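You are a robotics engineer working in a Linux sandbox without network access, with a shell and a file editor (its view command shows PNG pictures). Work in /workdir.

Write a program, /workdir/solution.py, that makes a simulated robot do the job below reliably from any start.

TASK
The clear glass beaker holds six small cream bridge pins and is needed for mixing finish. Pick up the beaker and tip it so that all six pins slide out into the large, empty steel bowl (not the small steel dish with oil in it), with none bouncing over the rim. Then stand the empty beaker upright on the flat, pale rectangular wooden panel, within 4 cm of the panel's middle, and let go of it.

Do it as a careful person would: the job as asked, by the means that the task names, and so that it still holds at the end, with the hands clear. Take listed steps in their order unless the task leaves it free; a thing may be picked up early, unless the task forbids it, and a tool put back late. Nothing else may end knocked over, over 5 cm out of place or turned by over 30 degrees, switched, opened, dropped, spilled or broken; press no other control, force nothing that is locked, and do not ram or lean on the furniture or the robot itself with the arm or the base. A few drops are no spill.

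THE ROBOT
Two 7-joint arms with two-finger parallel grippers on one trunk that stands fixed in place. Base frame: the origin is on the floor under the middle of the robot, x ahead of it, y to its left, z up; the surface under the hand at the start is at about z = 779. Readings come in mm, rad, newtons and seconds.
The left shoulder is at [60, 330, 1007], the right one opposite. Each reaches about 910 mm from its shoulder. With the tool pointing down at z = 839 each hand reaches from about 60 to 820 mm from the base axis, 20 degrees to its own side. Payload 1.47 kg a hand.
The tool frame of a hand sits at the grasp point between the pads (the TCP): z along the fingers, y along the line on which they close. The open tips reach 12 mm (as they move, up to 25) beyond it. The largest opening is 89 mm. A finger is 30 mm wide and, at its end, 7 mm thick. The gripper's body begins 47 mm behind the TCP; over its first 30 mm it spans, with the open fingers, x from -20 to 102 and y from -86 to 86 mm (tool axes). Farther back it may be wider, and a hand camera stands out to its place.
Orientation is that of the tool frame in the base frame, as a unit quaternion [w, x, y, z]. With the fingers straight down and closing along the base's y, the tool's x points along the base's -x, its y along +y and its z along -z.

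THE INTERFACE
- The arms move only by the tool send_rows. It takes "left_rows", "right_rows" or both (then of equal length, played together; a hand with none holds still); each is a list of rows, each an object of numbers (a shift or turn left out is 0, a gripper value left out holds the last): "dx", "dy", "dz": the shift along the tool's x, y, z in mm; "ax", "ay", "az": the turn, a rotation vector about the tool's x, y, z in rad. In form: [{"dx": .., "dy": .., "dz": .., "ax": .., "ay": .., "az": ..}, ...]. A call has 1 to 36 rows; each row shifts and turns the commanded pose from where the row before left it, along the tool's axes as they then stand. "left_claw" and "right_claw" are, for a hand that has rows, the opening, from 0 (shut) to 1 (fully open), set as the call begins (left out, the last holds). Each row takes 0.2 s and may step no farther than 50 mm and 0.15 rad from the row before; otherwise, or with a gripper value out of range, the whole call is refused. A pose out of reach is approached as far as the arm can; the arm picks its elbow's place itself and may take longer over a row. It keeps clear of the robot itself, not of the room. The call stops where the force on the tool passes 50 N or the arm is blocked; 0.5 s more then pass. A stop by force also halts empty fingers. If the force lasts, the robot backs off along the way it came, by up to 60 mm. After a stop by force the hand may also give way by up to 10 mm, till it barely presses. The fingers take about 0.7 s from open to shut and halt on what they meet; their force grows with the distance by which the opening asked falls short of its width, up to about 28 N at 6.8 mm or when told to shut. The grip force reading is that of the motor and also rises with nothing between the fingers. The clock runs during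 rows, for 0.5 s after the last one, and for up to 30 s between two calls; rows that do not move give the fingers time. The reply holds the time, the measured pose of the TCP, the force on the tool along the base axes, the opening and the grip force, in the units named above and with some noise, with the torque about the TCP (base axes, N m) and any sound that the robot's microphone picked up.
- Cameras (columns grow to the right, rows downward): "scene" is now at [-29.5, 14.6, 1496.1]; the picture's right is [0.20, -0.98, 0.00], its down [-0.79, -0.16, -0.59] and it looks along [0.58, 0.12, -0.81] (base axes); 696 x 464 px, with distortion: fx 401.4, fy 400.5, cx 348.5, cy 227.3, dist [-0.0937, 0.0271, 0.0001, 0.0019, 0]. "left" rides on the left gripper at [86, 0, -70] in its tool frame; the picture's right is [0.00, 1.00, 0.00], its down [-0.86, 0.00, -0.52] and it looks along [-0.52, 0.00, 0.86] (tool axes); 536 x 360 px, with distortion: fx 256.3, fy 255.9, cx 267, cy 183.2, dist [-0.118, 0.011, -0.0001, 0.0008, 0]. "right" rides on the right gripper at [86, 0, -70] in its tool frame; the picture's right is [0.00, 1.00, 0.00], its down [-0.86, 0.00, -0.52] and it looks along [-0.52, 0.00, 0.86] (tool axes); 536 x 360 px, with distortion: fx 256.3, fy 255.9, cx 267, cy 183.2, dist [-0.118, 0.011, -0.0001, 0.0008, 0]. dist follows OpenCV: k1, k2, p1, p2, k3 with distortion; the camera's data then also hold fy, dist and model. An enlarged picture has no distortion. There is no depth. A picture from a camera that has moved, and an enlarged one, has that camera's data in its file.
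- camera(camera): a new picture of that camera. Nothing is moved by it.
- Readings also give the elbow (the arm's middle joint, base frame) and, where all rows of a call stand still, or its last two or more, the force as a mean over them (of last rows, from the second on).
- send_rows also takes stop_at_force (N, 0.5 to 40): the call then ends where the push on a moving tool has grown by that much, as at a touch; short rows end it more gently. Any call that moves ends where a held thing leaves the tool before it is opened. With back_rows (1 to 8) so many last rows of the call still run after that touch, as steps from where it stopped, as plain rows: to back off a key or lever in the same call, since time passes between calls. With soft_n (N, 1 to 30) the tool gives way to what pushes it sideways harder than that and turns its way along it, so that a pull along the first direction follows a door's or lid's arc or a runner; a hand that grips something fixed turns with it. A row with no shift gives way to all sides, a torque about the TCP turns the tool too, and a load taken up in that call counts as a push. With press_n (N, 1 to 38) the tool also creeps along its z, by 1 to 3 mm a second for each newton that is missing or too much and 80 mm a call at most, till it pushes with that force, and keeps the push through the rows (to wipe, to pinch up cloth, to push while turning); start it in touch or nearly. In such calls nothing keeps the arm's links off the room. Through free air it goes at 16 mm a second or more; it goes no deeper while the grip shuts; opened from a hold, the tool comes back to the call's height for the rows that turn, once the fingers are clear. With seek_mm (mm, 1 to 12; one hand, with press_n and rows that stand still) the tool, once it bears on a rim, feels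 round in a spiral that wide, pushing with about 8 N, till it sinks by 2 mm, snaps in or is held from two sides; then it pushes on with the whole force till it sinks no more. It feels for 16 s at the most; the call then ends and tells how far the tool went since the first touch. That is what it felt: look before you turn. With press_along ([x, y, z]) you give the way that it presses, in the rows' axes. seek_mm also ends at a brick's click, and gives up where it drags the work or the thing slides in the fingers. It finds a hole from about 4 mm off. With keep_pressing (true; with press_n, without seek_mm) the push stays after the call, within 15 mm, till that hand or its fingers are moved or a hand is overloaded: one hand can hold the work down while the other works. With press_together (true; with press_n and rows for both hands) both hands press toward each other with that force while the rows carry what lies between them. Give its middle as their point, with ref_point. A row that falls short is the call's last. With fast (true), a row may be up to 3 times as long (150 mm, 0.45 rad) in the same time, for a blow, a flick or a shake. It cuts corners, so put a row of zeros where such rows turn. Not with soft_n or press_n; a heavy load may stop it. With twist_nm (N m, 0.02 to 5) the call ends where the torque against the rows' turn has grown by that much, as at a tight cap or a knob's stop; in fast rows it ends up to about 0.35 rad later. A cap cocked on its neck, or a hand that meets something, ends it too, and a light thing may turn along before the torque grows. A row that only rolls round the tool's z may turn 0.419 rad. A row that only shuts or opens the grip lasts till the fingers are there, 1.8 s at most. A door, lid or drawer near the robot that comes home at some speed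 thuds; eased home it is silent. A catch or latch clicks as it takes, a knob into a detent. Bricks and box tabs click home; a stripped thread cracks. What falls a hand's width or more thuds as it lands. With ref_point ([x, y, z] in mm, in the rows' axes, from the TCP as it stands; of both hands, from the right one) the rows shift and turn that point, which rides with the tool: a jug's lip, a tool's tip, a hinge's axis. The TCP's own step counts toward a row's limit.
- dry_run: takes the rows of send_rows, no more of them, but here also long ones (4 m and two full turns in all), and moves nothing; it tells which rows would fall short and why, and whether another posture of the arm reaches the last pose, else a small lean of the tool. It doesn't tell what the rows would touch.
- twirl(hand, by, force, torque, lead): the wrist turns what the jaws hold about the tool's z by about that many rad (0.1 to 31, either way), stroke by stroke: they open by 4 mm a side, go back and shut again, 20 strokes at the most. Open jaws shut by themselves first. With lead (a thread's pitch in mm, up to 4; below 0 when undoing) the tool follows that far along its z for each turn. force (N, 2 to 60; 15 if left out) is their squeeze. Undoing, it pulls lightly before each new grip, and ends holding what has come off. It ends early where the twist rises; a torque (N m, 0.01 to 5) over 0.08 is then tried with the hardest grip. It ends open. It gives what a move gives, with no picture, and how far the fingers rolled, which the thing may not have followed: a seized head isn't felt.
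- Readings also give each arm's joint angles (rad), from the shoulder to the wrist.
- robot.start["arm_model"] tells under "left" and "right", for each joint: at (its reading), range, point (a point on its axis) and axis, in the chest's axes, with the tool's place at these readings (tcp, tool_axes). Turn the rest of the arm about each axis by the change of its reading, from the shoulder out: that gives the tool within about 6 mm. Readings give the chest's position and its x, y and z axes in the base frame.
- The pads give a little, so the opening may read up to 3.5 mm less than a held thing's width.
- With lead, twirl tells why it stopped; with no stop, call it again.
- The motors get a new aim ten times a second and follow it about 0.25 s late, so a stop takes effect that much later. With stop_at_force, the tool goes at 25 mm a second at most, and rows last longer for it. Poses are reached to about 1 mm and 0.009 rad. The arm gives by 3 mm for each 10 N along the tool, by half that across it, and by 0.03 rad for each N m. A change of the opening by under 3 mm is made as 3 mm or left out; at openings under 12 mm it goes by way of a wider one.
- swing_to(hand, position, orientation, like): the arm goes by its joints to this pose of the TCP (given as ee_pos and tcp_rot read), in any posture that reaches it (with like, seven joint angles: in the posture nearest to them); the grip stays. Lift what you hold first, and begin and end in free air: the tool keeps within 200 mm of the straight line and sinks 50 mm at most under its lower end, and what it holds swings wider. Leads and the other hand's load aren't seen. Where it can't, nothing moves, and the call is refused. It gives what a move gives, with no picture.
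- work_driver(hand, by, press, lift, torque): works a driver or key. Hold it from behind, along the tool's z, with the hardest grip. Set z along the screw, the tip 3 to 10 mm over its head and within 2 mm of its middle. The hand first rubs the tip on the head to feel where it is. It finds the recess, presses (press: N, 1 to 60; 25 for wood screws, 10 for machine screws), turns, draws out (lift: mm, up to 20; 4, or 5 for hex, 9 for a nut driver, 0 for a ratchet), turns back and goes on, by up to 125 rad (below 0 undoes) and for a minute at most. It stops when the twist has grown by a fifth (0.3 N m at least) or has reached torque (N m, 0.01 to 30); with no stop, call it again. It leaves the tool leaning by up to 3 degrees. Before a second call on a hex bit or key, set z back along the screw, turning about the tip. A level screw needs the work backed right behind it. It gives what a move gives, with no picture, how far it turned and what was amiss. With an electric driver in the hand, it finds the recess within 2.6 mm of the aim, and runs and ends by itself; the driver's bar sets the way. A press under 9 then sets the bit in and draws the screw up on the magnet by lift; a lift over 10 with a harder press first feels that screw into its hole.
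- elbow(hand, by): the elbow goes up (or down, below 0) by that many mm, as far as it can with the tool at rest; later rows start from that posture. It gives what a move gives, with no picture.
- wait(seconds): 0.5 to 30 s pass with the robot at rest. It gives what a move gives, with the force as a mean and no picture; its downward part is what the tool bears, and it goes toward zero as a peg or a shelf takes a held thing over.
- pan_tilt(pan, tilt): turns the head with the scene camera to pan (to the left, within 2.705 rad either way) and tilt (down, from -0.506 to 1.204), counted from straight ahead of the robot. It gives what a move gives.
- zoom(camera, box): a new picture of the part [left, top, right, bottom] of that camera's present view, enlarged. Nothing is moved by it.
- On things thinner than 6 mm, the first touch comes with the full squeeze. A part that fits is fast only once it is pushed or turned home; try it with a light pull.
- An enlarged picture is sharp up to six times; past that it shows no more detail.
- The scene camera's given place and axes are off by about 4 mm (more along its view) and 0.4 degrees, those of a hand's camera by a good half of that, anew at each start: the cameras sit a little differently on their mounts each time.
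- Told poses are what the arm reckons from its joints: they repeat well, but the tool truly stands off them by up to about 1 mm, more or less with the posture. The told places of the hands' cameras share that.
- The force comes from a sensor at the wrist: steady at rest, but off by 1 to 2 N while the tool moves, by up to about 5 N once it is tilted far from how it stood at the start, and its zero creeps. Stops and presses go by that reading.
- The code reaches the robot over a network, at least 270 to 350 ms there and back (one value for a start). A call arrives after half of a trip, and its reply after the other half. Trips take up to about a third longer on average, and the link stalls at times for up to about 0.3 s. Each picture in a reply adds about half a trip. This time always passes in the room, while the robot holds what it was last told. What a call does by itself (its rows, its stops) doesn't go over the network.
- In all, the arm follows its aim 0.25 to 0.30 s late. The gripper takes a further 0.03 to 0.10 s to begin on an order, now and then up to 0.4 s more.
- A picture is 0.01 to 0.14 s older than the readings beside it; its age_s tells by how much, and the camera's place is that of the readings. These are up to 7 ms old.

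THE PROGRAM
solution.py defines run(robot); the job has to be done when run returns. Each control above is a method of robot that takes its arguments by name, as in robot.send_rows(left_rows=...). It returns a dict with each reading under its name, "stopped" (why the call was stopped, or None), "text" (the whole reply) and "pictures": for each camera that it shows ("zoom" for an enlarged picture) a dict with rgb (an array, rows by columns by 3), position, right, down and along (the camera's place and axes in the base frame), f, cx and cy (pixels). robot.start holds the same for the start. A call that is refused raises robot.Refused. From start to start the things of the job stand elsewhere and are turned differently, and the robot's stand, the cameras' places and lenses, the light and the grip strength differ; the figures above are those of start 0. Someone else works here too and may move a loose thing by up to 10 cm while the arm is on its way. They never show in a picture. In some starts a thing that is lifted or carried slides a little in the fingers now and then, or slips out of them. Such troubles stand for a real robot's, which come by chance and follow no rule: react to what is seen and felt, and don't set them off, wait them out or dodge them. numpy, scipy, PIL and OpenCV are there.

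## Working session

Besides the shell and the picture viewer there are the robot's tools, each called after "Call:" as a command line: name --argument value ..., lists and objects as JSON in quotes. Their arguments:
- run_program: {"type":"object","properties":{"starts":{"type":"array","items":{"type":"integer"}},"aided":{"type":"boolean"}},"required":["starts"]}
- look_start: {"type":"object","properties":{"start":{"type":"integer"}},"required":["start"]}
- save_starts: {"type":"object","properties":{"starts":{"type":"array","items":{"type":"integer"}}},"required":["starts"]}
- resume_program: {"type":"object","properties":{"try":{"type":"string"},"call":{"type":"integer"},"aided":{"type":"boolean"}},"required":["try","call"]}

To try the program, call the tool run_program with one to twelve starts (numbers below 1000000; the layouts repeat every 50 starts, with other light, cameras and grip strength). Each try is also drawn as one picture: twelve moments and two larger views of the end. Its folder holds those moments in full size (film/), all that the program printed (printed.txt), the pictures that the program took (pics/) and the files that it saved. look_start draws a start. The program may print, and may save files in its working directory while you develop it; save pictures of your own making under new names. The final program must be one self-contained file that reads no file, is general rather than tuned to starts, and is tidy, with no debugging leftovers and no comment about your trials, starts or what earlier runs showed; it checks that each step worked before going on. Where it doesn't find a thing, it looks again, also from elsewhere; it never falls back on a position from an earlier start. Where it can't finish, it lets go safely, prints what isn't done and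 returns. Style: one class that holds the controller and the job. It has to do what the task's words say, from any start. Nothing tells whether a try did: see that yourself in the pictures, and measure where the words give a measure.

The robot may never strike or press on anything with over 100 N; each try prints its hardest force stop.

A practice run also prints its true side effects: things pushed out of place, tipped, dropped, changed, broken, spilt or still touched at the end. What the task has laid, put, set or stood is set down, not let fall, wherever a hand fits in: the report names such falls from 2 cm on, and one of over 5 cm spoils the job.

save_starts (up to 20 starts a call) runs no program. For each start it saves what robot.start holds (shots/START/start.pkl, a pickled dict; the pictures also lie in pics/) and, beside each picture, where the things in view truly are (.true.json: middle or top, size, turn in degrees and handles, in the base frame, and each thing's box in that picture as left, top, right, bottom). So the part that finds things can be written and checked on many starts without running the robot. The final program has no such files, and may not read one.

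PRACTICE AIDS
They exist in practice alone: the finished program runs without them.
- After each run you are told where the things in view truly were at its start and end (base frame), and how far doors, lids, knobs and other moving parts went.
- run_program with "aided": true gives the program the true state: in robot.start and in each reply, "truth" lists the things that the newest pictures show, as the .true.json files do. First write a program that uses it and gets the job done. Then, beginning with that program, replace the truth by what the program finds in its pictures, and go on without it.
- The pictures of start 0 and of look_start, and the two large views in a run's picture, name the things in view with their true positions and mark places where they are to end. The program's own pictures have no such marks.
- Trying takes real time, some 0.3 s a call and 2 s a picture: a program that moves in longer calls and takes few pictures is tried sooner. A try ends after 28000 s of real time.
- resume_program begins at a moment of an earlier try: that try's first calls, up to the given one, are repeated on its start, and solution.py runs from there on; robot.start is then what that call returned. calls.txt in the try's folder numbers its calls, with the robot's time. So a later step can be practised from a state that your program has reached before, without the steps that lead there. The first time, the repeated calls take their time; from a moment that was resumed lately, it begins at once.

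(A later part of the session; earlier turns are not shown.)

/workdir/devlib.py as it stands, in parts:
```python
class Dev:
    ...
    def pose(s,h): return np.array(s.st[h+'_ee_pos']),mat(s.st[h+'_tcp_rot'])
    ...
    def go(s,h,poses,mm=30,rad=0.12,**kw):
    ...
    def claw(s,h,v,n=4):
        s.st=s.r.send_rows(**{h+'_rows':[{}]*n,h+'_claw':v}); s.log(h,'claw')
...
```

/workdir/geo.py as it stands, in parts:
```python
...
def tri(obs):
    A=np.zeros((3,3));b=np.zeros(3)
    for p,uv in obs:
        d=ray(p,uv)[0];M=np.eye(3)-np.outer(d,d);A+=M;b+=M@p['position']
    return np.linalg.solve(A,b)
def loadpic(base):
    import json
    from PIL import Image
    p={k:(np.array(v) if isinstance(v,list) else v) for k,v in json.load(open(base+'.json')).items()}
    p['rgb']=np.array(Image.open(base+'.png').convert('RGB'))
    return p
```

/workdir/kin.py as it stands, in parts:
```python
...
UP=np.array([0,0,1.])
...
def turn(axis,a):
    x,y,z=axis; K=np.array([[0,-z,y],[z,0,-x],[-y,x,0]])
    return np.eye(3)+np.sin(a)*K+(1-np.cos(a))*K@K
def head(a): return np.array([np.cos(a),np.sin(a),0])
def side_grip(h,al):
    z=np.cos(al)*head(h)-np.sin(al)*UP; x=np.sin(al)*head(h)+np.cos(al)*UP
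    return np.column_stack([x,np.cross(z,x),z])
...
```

Call:
run_program --starts '[0]' --aided true

```text
start 0: the program ran to its end; ended at 33 s after 27 calls; force stops 0; side effects: mixing beaker is still touched; picture: runs/004_start0/film.png
truly, at the start (base frame, mm): mixing beaker middle [445.0, 22.0, 827.0], turned -90.0 degrees; steel parts dish middle [611.0, -263.0, 800.0], turned 150.0 degrees; spruce panel middle [417.0, 321.0, 785.0], turned 115.0 degrees; spare rosewood fretboard middle [585.0, 110.0, 783.0], turned -90.0 degrees
truly, at the end (base frame, mm): mixing beaker middle [445.0, 23.0, 867.0], turned -90.0 degrees; steel parts dish middle [611.0, -263.0, 800.0], turned 150.0 degrees; bridge pin middle [457.0, 8.0, 826.0], turned -91.0 degrees; bridge pin middle [433.0, 8.0, 826.0], turned -90.0 degrees; bridge pin middle [444.0, 8.0, 826.0], turned -88.0 degrees; bridge pin middle [445.0, 4.0, 832.0], turned -90.0 degrees; bridge pin middle [450.0, 29.0, 826.0], turned -87.0 degrees; bridge pin middle [437.0, 36.0, 826.0], turned -72.0 degrees; spruce panel middle [417.0, 321.0, 785.0], turned 115.0 degrees; spare rosewood fretboard middle [585.0, 110.0, 783.0], turned -90.0 degrees; bone saddle blank middle [623.0, -10.0, 781.0], turned -90.0 degrees; bone saddle blank middle [636.0, -13.0, 781.0], turned -90.0 degrees; bone saddle blank middle [650.0, -16.0, 781.0], turned -90.0 degrees; oil dish middle [715.0, 0.0, 791.0], turned -90.0 degrees; felt oiling pad middle [790.0, 10.0, 805.0], turned -90.0 degrees; bench scale tare button middle [794.0, 80.0, 798.0], slid to -0.0 (shut 0.0, open 2.0)
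truly, parts that move: vice jaw slides from 0 (shut) to 80 (open) mm: -0 at the start, -0 to -0 on the way, -0 at the end; vice screw bar turns from 0 (shut) to 200 (open) degrees: -0 at the start, -0 to -0 on the way, -0 at the end; top right small parts cabinet drawer slides from 0 (shut) to 125 (open) mm: 0 at the start, 0 to 0 on the way, 0 at the end; top third small parts cabinet drawer slides from 0 (shut) to 125 (open) mm: 0 at the start, 0 to 0 on the way, 0 at the end; second right small parts cabinet drawer slides from 0 (shut) to 125 (open) mm: 0 at the start, 0 to 0 on the way, 0 at the end; second third small parts cabinet drawer slides from 0 (shut) to 125 (open) mm: 0 at the start, 0 to 0 on the way, 0 at the end; top second small parts cabinet drawer slides from 0 (shut) to 125 (open) mm: 0 at the start, 0 to 0 on the way, 0 at the end; bench scale tare button slides from 0 (shut) to 2 (open) mm: -0 at the start, -0 to -0 on the way, -0 at the end
go err 0.7 0.002 2.8 None [475.1, -398.0, 1130.7] [1.04, -0.358, -0.963, 1.745, -0.291, 1.606, -3.046] F [0.3, 0.1, 0.0] None [-0.01, 0.04, 0.0] 88.8 0.0 []
go err 0.6 0.005 6.5 None [644.9, -277.8, 1129.4] [0.56, 0.661, -0.993, 0.846, 0.56, 1.845, -2.072] F [0.0, 0.0, -0.4] None [0.0, 0.0, 0.01] 88.8 0.0 []
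go err 1.1 0.004 10.8 None [424.7, -129.0, 1049.8] [2.274, 0.592, -2.077, 2.004, 0.513, 1.463, -1.339] F [0.1, -0.5, 0.0] None [0.06, 0.02, 0.01] 88.8 0.1 []
go err 1.2 0.002 14.6 None [431.5, -55.7, 945.4] [2.527, 0.049, -2.34, 2.594, 1.777, 1.229, -2.548] F [0.9, -2.3, -1.4] None [0.29, 0.04, 0.2] 88.8 0.2 []
go err 0.7 0.003 17.1 None [430.6, -56.3, 844.8] [2.616, -0.401, -2.436, 2.522, 1.751, 1.04, -2.89] F [0.7, -2.5, -1.7] None [0.34, 0.03, 0.18] 88.8 0.1 []
go err 1.2 0.003 22.9 None [444.9, 18.2, 834.3] [2.798, -0.548, -2.402, 2.377, 1.92, 0.897, -2.96] F [0.8, -2.3, -1.5] None [0.3, 0.03, 0.19] 88.8 0.0 []
 24.8 None [445.0, 18.0, 834.5] [2.796, -0.548, -2.402, 2.377, 1.92, 0.895, -2.96] F [0.8, -2.4, -1.5] [0.8, -2.4, -1.56] [0.31, 0.03, 0.21] 88.8 0.2 []
claw 26.9 None [445.0, 17.9, 834.6] [2.796, -0.548, -2.402, 2.377, 1.92, 0.897, -2.96] F [0.7, -2.6, -1.6] [0.79, -2.5, -1.53] [0.34, 0.02, 0.18] 68.8 27.7 []
go err 0.6 0.003 29.2 None [444.3, 19.4, 874.6] [2.733, -0.407, -2.314, 2.417, 1.925, 0.904, -2.847] F [0.9, -2.5, -3.0] None [0.38, 0.02, 0.22] 68.8 28.6 []
 30.5 None [444.4, 19.5, 874.5] [2.733, -0.407, -2.316, 2.417, 1.925, 0.904, -2.848] F [0.6, -2.8, -3.0] [0.79, -2.59, -2.98] [0.39, 0.01, 0.18] 68.8 27.6 []
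```

```bash
cd /workdir && cat > mont.py <<'E'
import sys,glob
from PIL import Image, ImageDraw
def mont(fs,out,cols=3,w=536):
    ims=[Image.open(f).convert('RGB') for f in fs]
    ims=[i.resize((w,int(i.height*w/i.width))) for i in ims]
    h=max(i.height for i in ims); rows=(len(ims)+cols-1)//cols
    W=Image.new('RGB',(w*cols,h*rows))
    for k,(i,f) in enumerate(zip(ims,fs)):
        ImageDraw.Draw(i).text((3,3),'/'.join(f.split('/')[-3:]),fill=(255,255,0)); W.paste(i,((k%cols)*w,(k//cols)*h))
    W.save(out)
if __name__=='__main__':
    mont(sys.argv[3:],'/workdir/pics/a.png',int(sys.argv[1]),int(sys.argv[2]))
E
ls runs/004_start0/pics/*.png; python3 mont.py 3 536 $(ls runs/004_start0/pics/*.png | grep -v -E "000_|_scene")
```

```text
runs/004_start0/pics/000_left.png
runs/004_start0/pics/000_right.png
runs/004_start0/pics/000_scene.png
runs/004_start0/pics/002_right.png
runs/004_start0/pics/005_right.png
runs/004_start0/pics/006_scene.png
runs/004_start0/pics/007_zoom.png
runs/004_start0/pics/009_right.png
runs/004_start0/pics/012_right.png
runs/004_start0/pics/014_right.png
runs/004_start0/pics/015_left.png
runs/004_start0/pics/016_scene.png
runs/004_start0/pics/017_zoom.png
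runs/004_start0/pics/019_right.png
runs/004_start0/pics/023_right.png
runs/004_start0/pics/027_right.png
runs/004_start0/pics/028_scene.png
runs/004_start0/pics/029_zoom.png
runs/004_start0/pics/030_left.png
runs/004_start0/pics/031_zoom.png
```

View /workdir/pics/a.png

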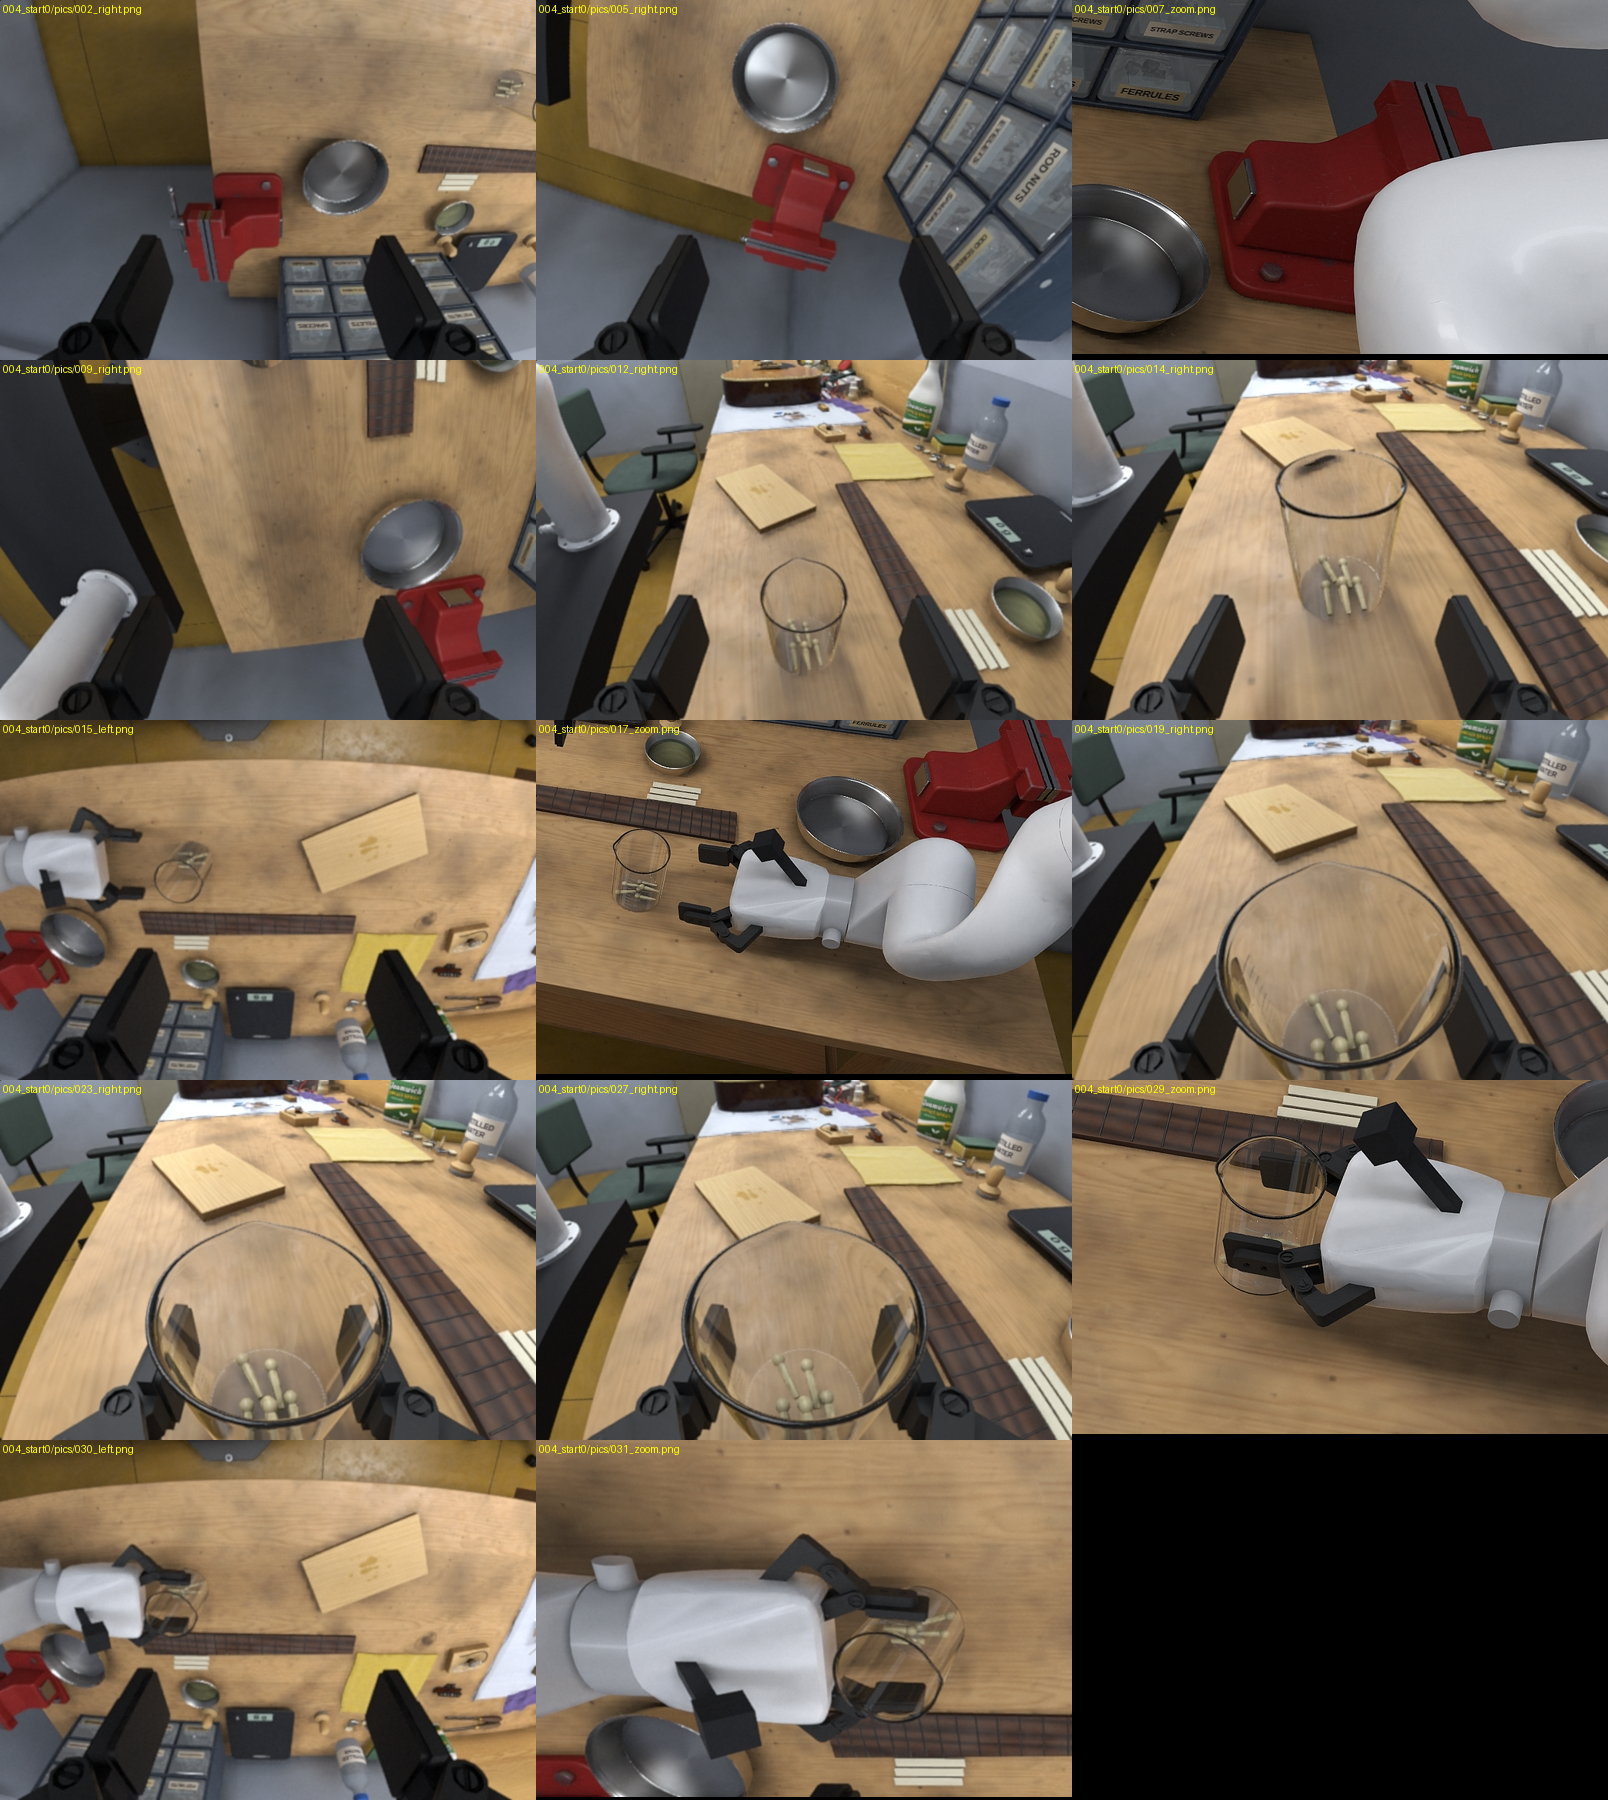

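```bash
cd /workdir && python3 - <<'E'
from geo import *
from PIL import Image
a=Image.open('runs/004_start0/pics/002_right.png').crop((160,160,320,300)).resize((640,560),Image.BICUBIC)
b=Image.open('runs/004_start0/pics/005_right.png').crop((190,130,350,280)).resize((640,600),Image.BICUBIC)
c=Image.open('runs/004_start0/pics/007_zoom.png')
W=Image.new('RGB',(1300,1070));W.paste(a,(0,0));W.paste(b,(650,0));W.paste(c,(0,600));W.save('pics/a.png')
E
```

```text
(no output)
```

View /workdir/pics/a.png

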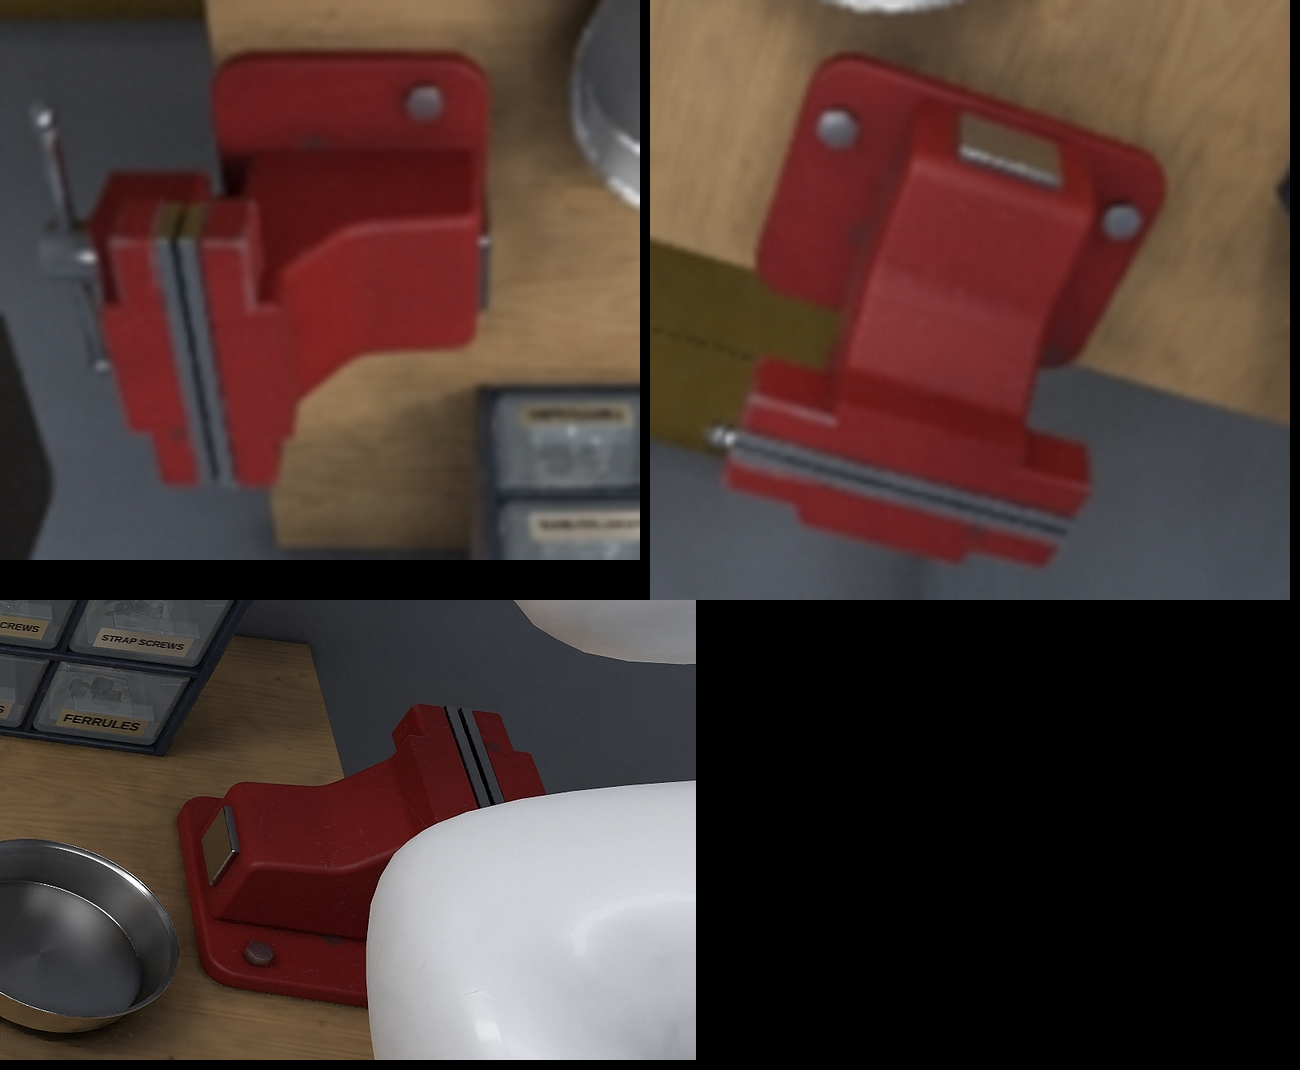

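```bash
cd /workdir && python3 - <<'E'
from geo import *
np.set_printoptions(precision=0,suppress=True)
A=loadpic('runs/004_start0/pics/002_right');B=loadpic('runs/004_start0/pics/005_right');C=loadpic('runs/004_start0/pics/007_zoom')
a=lambda x,y:(A,(160+x/4-.4,160+y/4-.4)); b=lambda x,y:(B,(190+(x-650)/4-.4,130+y/4-.4)); c=lambda x,y:(C,(x,y-600))
o=np.array([445,22,779])
for n,obs in dict(body_near=[a(473,217),b(917,158),c(247,867)],body_far=[a(474,342),b(1090,208),c(237,783)],bolt=[a(425,102),b(837,128),c(259,952)],jaw_far=[a(213,484),b(1068,530),c(458,707)],ramp=[a(355,226),b(877,278),c(335,868)]).items():
    print(n,tri(obs)-o)
E
```

```text
body_near [ 220. -402.   65.]
body_far [ 290. -400.   70.]
bolt [ 188. -424.   21.]
jaw_far [ 328. -519.  124.]
ramp [ 220. -453.   73.]
```

```bash
cd /workdir && cat > exp2.py <<'E'
import pickle
def run(robot):
    D=Dev(robot); h='right'; LOG=[]
    def steps(poses,mm=30,rad=0.12):
        p,R=D.pose(h)
        for p1,R1 in poses:
            p1=np.array(p1,float); rv=Rot.from_matrix(R.T@R1).as_rotvec()
            n=max(1,int(np.ceil(max(np.linalg.norm(p1-p)/mm,np.linalg.norm(rv)/rad))))
            for k in range(1,n+1):
                D.go(h,[(p+(p1-p)*k/n,R@Rot.from_rotvec(rv*k/n).as_matrix())],mm=45,rad=0.145)
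                LOG.append((D.st[h+'_joint angles'],*D.pose(h)))
            p,R=p1,R1
    LOG.append((D.st[h+'_joint angles'],*D.pose(h)))
    b=np.array(D.T['mixing beaker']['centre']); w=np.array(D.T['steel parts dish']['centre'])
    hh=np.radians(80); G=side_grip(hh,np.radians(10)); g=np.array([b[0],b[1],829.])
    steps([((b[0]-20,b[1]-150,1050),side_grip(hh,np.pi/2)),(g-80*head(hh)+[0,0,110],G),(g-80*head(hh)+[0,0,10],G),(g,G)])
    D.claw(h,0.0,5)
    steps([(g+[0,0,70],G)])
    Rt=side_grip(0,np.radians(10)); pt=np.array([0,0,50.])
    def pour(lip,phi,psi,th):
        RB=turn(UP,phi)@turn([0,1,0],th)@turn(UP,-psi)
        return lip+RB@(pt-34*head(psi)-95*UP),RB@Rt
    phi,psi=np.radians(90),np.radians(30)
    steps([pour(np.array([w[0],w[1],779+110.]),phi,psi,np.radians(70))])
    robot.camera(camera=h)
    for th in range(80,141,5):
        z=np.interp(th,[80,95,110,120,140],[75,58,50,50,70])
        D.go(h,[pour(np.array([w[0],w[1],779+z]),phi,psi,np.radians(th))],mm=10,rad=0.03)
        LOG.append((D.st[h+'_joint angles'],*D.pose(h)))
        r=robot.camera(camera=h)
        print('TH',th,[(np.array(t['centre'])-[w[0],w[1],779]).tolist() for t in r['truth'] if t['name']=='bridge pin'],[t for t in r['truth'] if 'beaker' in t['name']])
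    robot.camera(camera='scene')
    steps([pour(np.array([w[0],w[1],779+130.]),phi,psi,np.radians(100)),(g+[0,0,70],G)])
    pn=np.array(D.T['spruce panel']['centre'])
    pickle.dump(LOG,open('log.pkl','wb'))
E
cat geo.py kin.py devlib.py exp2.py > solution.py
```

```text
(no output)
```

Call:
run_program --starts '[0]' --aided true

```text
start 0: the program ran to its end; ended at 109 s after 100 calls; force stops 0; side effects: mixing beaker is still touched; picture: runs/005_start0/film.png
truly, at the start (base frame, mm): mixing beaker middle [445.0, 22.0, 827.0], turned -90.0 degrees; steel parts dish middle [611.0, -263.0, 800.0], turned 150.0 degrees; spruce panel middle [417.0, 321.0, 785.0], turned 115.0 degrees; spare rosewood fretboard middle [585.0, 110.0, 783.0], turned -90.0 degrees
truly, at the end (base frame, mm): mixing beaker middle [445.0, 25.0, 898.0], turned -85.0 degrees; steel parts dish middle [611.0, -263.0, 800.0], turned 150.0 degrees; bridge pin middle [613.0, -209.0, 796.0], turned 17.0 degrees; bridge pin middle [624.0, -220.0, 796.0], turned -113.0 degrees; bridge pin middle [595.0, -222.0, 796.0], turned 120.0 degrees; bridge pin middle [610.0, -231.0, 796.0], turned 108.0 degrees; bridge pin middle [636.0, -230.0, 796.0], turned -143.0 degrees; spruce panel middle [417.0, 321.0, 785.0], turned 115.0 degrees; spare rosewood fretboard middle [585.0, 110.0, 783.0], turned -90.0 degrees; bone saddle blank middle [623.0, -10.0, 781.0], turned -90.0 degrees; bone saddle blank middle [636.0, -13.0, 781.0], turned -90.0 degrees; bone saddle blank middle [650.0, -16.0, 781.0], turned -90.0 degrees; oil dish middle [715.0, 0.0, 791.0], turned -90.0 degrees; felt oiling pad middle [790.0, 10.0, 805.0], turned -90.0 degrees; bench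 scale tare button middle [794.0, 80.0, 798.0], slid to -0.0 (shut 0.0, open 2.0); pickguard screw bag middle [877.0, -24.0, 876.0], turned -90.0 degrees
truly, parts that move: bench scale tare button slides from 0 (shut) to 2 (open) mm: -0 at the start, -0 to -0 on the way, -0 at the end; vice jaw slides from 0 (shut) to 80 (open) mm: -0 at the start, -0 to -0 on the way, -0 at the end; vice screw bar turns from 0 (shut) to 200 (open) degrees: -0 at the start, -0 to -0 on the way, -0 at the end; third right small parts cabinet drawer slides from 0 (shut) to 125 (open) mm: 0 at the start, 0 to 0 on the way, 0 at the end; second right small parts cabinet drawer slides from 0 (shut) to 125 (open) mm: 0 at the start, 0 to 0 on the way, 0 at the end; bottom right small parts cabinet drawer slides from 0 (shut) to 125 (open) mm: 0 at the start, 0 to 0 on the way, 0 at the end; third third small parts cabinet drawer slides from 0 (shut) to 125 (open) mm: 0 at the start, 0 to 0 on the way, 0 at the end
, -1.171, 0.796, -0.599] F [-1.9, -0.3, 0.1] None [0.08, -0.15, 0.15] 67.6 25.0 []
go err 0.9 0.011 94.1 None [599.2, -280.4, 946.8] [1.84, -0.354, -1.595, 2.199, -1.107, 0.735, -0.602] F [-0.9, -0.7, 0.0] None [0.11, -0.05, 0.11] 67.6 24.9 []
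go err 1.1 0.011 95.2 None [589.3, -257.3, 943.6] [1.805, -0.417, -1.538, 2.222, -1.054, 0.712, -0.628] F [-1.4, -0.1, -0.3] None [0.04, -0.14, 0.07] 67.6 25.0 []
go err 0.5 0.009 96.3 None [577.4, -237.1, 940.1] [1.759, -0.485, -1.491, 2.26, -1.014, 0.665, -0.618] F [-1.1, -1.0, 0.0] None [0.13, -0.08, 0.08] 67.6 25.4 []
go err 0.8 0.005 97.3 None [567.4, -214.7, 936.8] [1.759, -0.553, -1.48, 2.288, -0.981, 0.623, -0.632] F [-0.3, -0.9, -0.6] None [0.13, -0.03, 0.07] 67.6 25.1 []
go err 0.7 0.007 98.4 None [555.3, -194.2, 933.3] [1.749, -0.614, -1.475, 2.334, -0.962, 0.555, -0.614] F [-0.1, -1.5, -1.1] None [0.2, -0.02, 0.11] 67.6 24.6 []
go err 0.9 0.008 99.5 None [544.2, -171.9, 929.0] [1.772, -0.689, -1.496, 2.36, -0.929, 0.508, -0.627] F [-0.5, -1.6, -1.3] None [0.22, -0.04, 0.1] 67.6 25.0 []
go err 0.5 0.004 100.7 None [533.5, -150.9, 926.6] [1.789, -0.749, -1.522, 2.398, -0.922, 0.424, -0.618] F [-0.3, -1.3, -1.8] None [0.22, -0.07, 0.07] 67.6 25.1 []
go err 0.9 0.008 101.8 None [522.6, -129.3, 922.1] [1.826, -0.82, -1.564, 2.424, -0.906, 0.36, -0.628] F [0.2, -2.0, -2.4] None [0.34, -0.01, 0.14] 67.6 24.7 []
go err 0.9 0.006 102.9 None [511.2, -106.9, 920.3] [1.861, -0.866, -1.611, 2.461, -0.913, 0.255, -0.607] F [0.4, -1.8, -2.0] None [0.3, 0.03, 0.17] 67.6 25.0 []
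go err 0.5 0.002 103.9 None [500.6, -86.1, 916.4] [1.911, -0.939, -1.674, 2.482, -0.915, 0.168, -0.618] F [0.5, -2.1, -2.2] None [0.35, 0.01, 0.16] 67.6 24.8 []
go err 1.0 0.008 105.0 None [488.3, -64.1, 912.9] [1.969, -1.007, -1.737, 2.501, -0.922, 0.079, -0.632] F [0.4, -2.2, -2.6] None [0.39, 0.0, 0.16] 67.6 24.9 []
go err 1.2 0.010 106.0 None [479.1, -42.6, 908.5] [2.04, -1.093, -1.82, 2.51, -0.939, -0.038, -0.654] F [0.7, -2.6, -2.8] None [0.42, 0.02, 0.2] 67.6 24.8 []
go err 0.7 0.006 107.1 None [467.2, -21.7, 905.4] [2.105, -1.176, -1.876, 2.512, -0.949, -0.119, -0.681] F [1.0, -2.5, -3.0] None [0.41, 0.03, 0.23] 67.6 25.3 []
go err 0.8 0.002 108.2 None [456.4, 1.1, 902.7] [2.175, -1.293, -1.936, 2.499, -0.969, -0.201, -0.717] F [1.0, -2.7, -3.0] None [0.4, 0.02, 0.24] 67.6 25.5 []
go err 0.6 0.006 109.2 None [445.4, 22.4, 899.3] [2.229, -1.442, -1.981, 2.478, -1.002, -0.258, -0.766] F [0.9, -2.4, -2.8] None [0.34, 0.01, 0.24] 67.6 25.5 []
```

```bash
cd /workdir && grep -B1 "^TH" runs/005_start0/printed.txt | cut -c1-420; ls runs/005_start0; python3 mont.py 4 400 $(ls runs/005_start0/pics/*.png | grep -v -E "000_" | tail -12)
```

```text
go err 1.0 0.004 60.3 None [611.1, -312.2, 879.7] [2.681, -0.187, -2.697, 2.318, -0.564, 0.159, -0.986] F [-1.3, -0.9, -0.5] None [0.13, -0.13, 0.1] 67.6 25.3 []
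TH 80 [[11.0, -90.0, 80.0], [-20.0, -90.0, 80.0], [-10.0, -93.0, 94.0], [-8.0, -90.0, 77.0], [6.0, -89.0, 77.0], [0.0, -89.0, 76.0]] [{'name': 'mixing beaker', 'centre': [611.0, -316.0, 878.0], 'size': [75.0, 71.0, 95.0], 'yaw': -142.0, 'tilt': 78, 'foot_top_z': [824.0, 933.0]}]
go err 1.1 0.004 62.4 None [611.9, -311.4, 878.2] [2.695, -0.195, -2.698, 2.283, -0.819, 0.227, -0.771] F [-1.5, -0.8, -0.6] None [0.11, -0.17, 0.1] 67.6 25.2 []
TH 85 [[11.0, -90.0, 82.0], [-20.0, -91.0, 82.0], [-9.0, -92.0, 96.0], [-7.0, -90.0, 79.0], [6.0, -90.0, 78.0], [0.0, -90.0, 78.0]] [{'name': 'mixing beaker', 'centre': [612.0, -315.0, 877.0], 'size': [75.0, 71.0, 95.0], 'yaw': -154.0, 'tilt': 82, 'foot_top_z': [826.0, 929.0]}]
go err 0.7 0.005 64.7 None [610.9, -308.2, 877.3] [2.686, -0.206, -2.649, 2.251, -0.993, 0.326, -0.627] F [-1.5, -0.5, -0.3] None [0.07, -0.15, 0.09] 67.6 25.3 []
TH 90 [[10.0, -88.0, 84.0], [-21.0, -89.0, 84.0], [-10.0, -89.0, 98.0], [-8.0, -88.0, 82.0], [5.0, -88.0, 81.0], [-1.0, -88.0, 81.0]] [{'name': 'mixing beaker', 'centre': [611.0, -311.0, 876.0], 'size': [75.0, 71.0, 95.0], 'yaw': -170.0, 'tilt': 88, 'foot_top_z': [829.0, 923.0]}]
go err 0.5 0.008 66.7 None [611.0, -304.7, 875.3] [2.628, -0.23, -2.543, 2.227, -1.18, 0.433, -0.48] F [-1.5, -0.7, 0.2] None [0.12, -0.1, 0.13] 67.6 24.8 []
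TH 95 [[11.0, -66.0, 73.0], [-20.0, -80.0, 84.0], [7.0, -24.0, 66.0], [-8.0, -69.0, 71.0], [7.0, -70.0, 71.0], [-1.0, -68.0, 70.0]] [{'name': 'mixing beaker', 'centre': [611.0, -308.0, 874.0], 'size': [75.0, 71.0, 95.0], 'yaw': 172.0, 'tilt': 93, 'foot_top_z': [827.0, 922.0]}]
go err 0.8 0.008 68.6 None [610.5, -301.0, 875.1] [2.602, -0.258, -2.454, 2.201, -1.239, 0.565, -0.442] F [-1.9, -0.5, 0.1] None [0.1, -0.16, 0.15] 67.6 25.0 []
TH 100 [[10.0, -64.0, 74.0], [-21.0, -77.0, 87.0], [7.0, -23.0, 64.0], [-9.0, -67.0, 73.0], [6.0, -68.0, 73.0], [-1.0, -67.0, 73.0]] [{'name': 'mixing beaker', 'centre': [610.0, -305.0, 875.0], 'size': [75.0, 71.0, 95.0], 'yaw': 155.0, 'tilt': 97, 'foot_top_z': [824.0, 926.0]}]
go err 0.4 0.002 70.8 None [610.7, -297.5, 876.4] [2.606, -0.283, -2.398, 2.183, -1.323, 0.684, -0.389] F [-1.7, -0.4, 0.3] None [0.11, -0.1, 0.15] 67.6 25.5 []
TH 105 [[9.0, -50.0, 74.0], [-10.0, -55.0, 76.0], [7.0, -21.0, 64.0], [-6.0, -65.0, 76.0], [6.0, -66.0, 77.0], [0.0, -65.0, 76.0]] [{'name': 'mixing beaker', 'centre': [611.0, -302.0, 876.0], 'size': [75.0, 71.0, 95.0], 'yaw': 143.0, 'tilt': 103, 'foot_top_z': [822.0, 931.0]}]
go err 0.7 0.005 72.7 None [611.1, -294.2, 875.9] [2.658, -0.309, -2.393, 2.164, -1.374, 0.798, -0.36] F [-2.1, -0.3, 0.9] None [0.15, -0.09, 0.19] 67.6 24.9 []
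TH 110 [[8.0, -24.0, 64.0], [-7.0, -23.0, 66.0], [-9.0, 37.0, 26.0], [-6.0, -51.0, 75.0], [8.0, -54.0, 76.0], [1.0, -52.0, 76.0]] [{'name': 'mixing beaker', 'centre': [611.0, -297.0, 876.0], 'size': [75.0, 71.0, 95.0], 'yaw': 134.0, 'tilt': 108, 'foot_top_z': [819.0, 934.0]}]
go err 0.6 0.007 74.7 None [611.1, -289.0, 878.4] [2.66, -0.353, -2.328, 2.142, -1.422, 0.935, -0.356] F [-2.3, -0.1, 0.8] None [0.13, -0.11, 0.21] 67.6 25.3 []
TH 115 [[13.0, 43.0, 17.0], [-17.0, 38.0, 17.0], [-16.0, 21.0, 21.0], [3.0, 27.0, 27.0], [20.0, 34.0, 24.0]] [{'name': 'mixing beaker', 'centre': [611.0, -292.0, 879.0], 'size': [75.0, 71.0, 95.0], 'yaw': 126.0, 'tilt': 113, 'foot_top_z': [819.0, 939.0]}]
go err 1.2 0.008 76.8 None [612.0, -285.5, 881.4] [2.672, -0.405, -2.278, 2.114, -1.461, 1.072, -0.353] F [-2.2, -0.2, 1.1] None [0.18, -0.07, 0.24] 67.6 25.4 []
TH 120 [[13.0, 43.0, 17.0], [-16.0, 41.0, 17.0], [-32.0, 7.0, 17.0], [-1.0, 32.0, 17.0], [25.0, 33.0, 17.0]] [{'name': 'mixing beaker', 'centre': [611.0, -288.0, 881.0], 'size': [75.0, 71.0, 95.0], 'yaw': 122.0, 'tilt': 116, 'foot_top_z': [820.0, 942.0]}]
go err 0.8 0.008 79.1 None [610.4, -279.8, 887.6] [2.71, -0.44, -2.253, 2.098, -1.506, 1.201, -0.353] F [-2.5, 0.1, 1.2] None [0.18, -0.06, 0.25] 67.6 25.0 []
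TH 125 [[13.0, 43.0, 17.0], [-16.0, 41.0, 17.0], [-32.0, 7.0, 17.0], [-1.0, 32.0, 17.0], [25.0, 33.0, 17.0]] [{'name': 'mixing beaker', 'centre': [611.0, -283.0, 888.0], 'size': [75.0, 71.0, 95.0], 'yaw': 119.0, 'tilt': 121, 'foot_top_z': [825.0, 950.0]}]
go err 0.3 0.004 81.0 None [610.9, -275.4, 894.2] [2.726, -0.494, -2.208, 2.068, -1.541, 1.335, -0.372] F [-2.5, -0.2, 1.5] None [0.24, -0.04, 0.3] 67.6 25.3 []
TH 130 [[13.0, 43.0, 17.0], [-16.0, 41.0, 17.0], [-32.0, 7.0, 17.0], [-1.0, 32.0, 17.0], [25.0, 33.0, 17.0]] [{'name': 'mixing beaker', 'centre': [611.0, -279.0, 894.0], 'size': [75.0, 71.0, 95.0], 'yaw': 115.0, 'tilt': 126, 'foot_top_z': [831.0, 958.0]}]
go err 0.6 0.006 83.0 None [611.2, -270.7, 899.3] [2.77, -0.539, -2.199, 2.046, -1.587, 1.454, -0.382] F [-2.7, 0.2, 1.3] None [0.21, -0.02, 0.31] 67.6 25.4 []
TH 135 [[13.0, 43.0, 17.0], [-16.0, 41.0, 17.0], [-32.0, 7.0, 17.0], [-1.0, 32.0, 17.0], [25.0, 33.0, 17.0]] [{'name': 'mixing beaker', 'centre': [611.0, -274.0, 900.0], 'size': [75.0, 71.0, 95.0], 'yaw': 113.0, 'tilt': 131, 'foot_top_z': [835.0, 964.0]}]
go err 0.9 0.006 85.2 None [610.2, -266.3, 905.1] [2.803, -0.606, -2.171, 2.016, -1.635, 1.597, -0.403] F [-2.7, 0.3, 1.5] None [0.24, 0.03, 0.32] 67.6 25.0 []
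TH 140 [[-32.0, 7.0, 17.0], [-1.0, 32.0, 17.0]] [{'name': 'mixing beaker', 'centre': [610.0, -269.0, 906.0], 'size': [75.0, 71.0, 95.0], 'yaw': 111.0, 'tilt': 136, 'foot_top_z': [841.0, 971.0]}]
calls.txt
film
film.png
log.pkl
pics
printed.txt
solution.py
```

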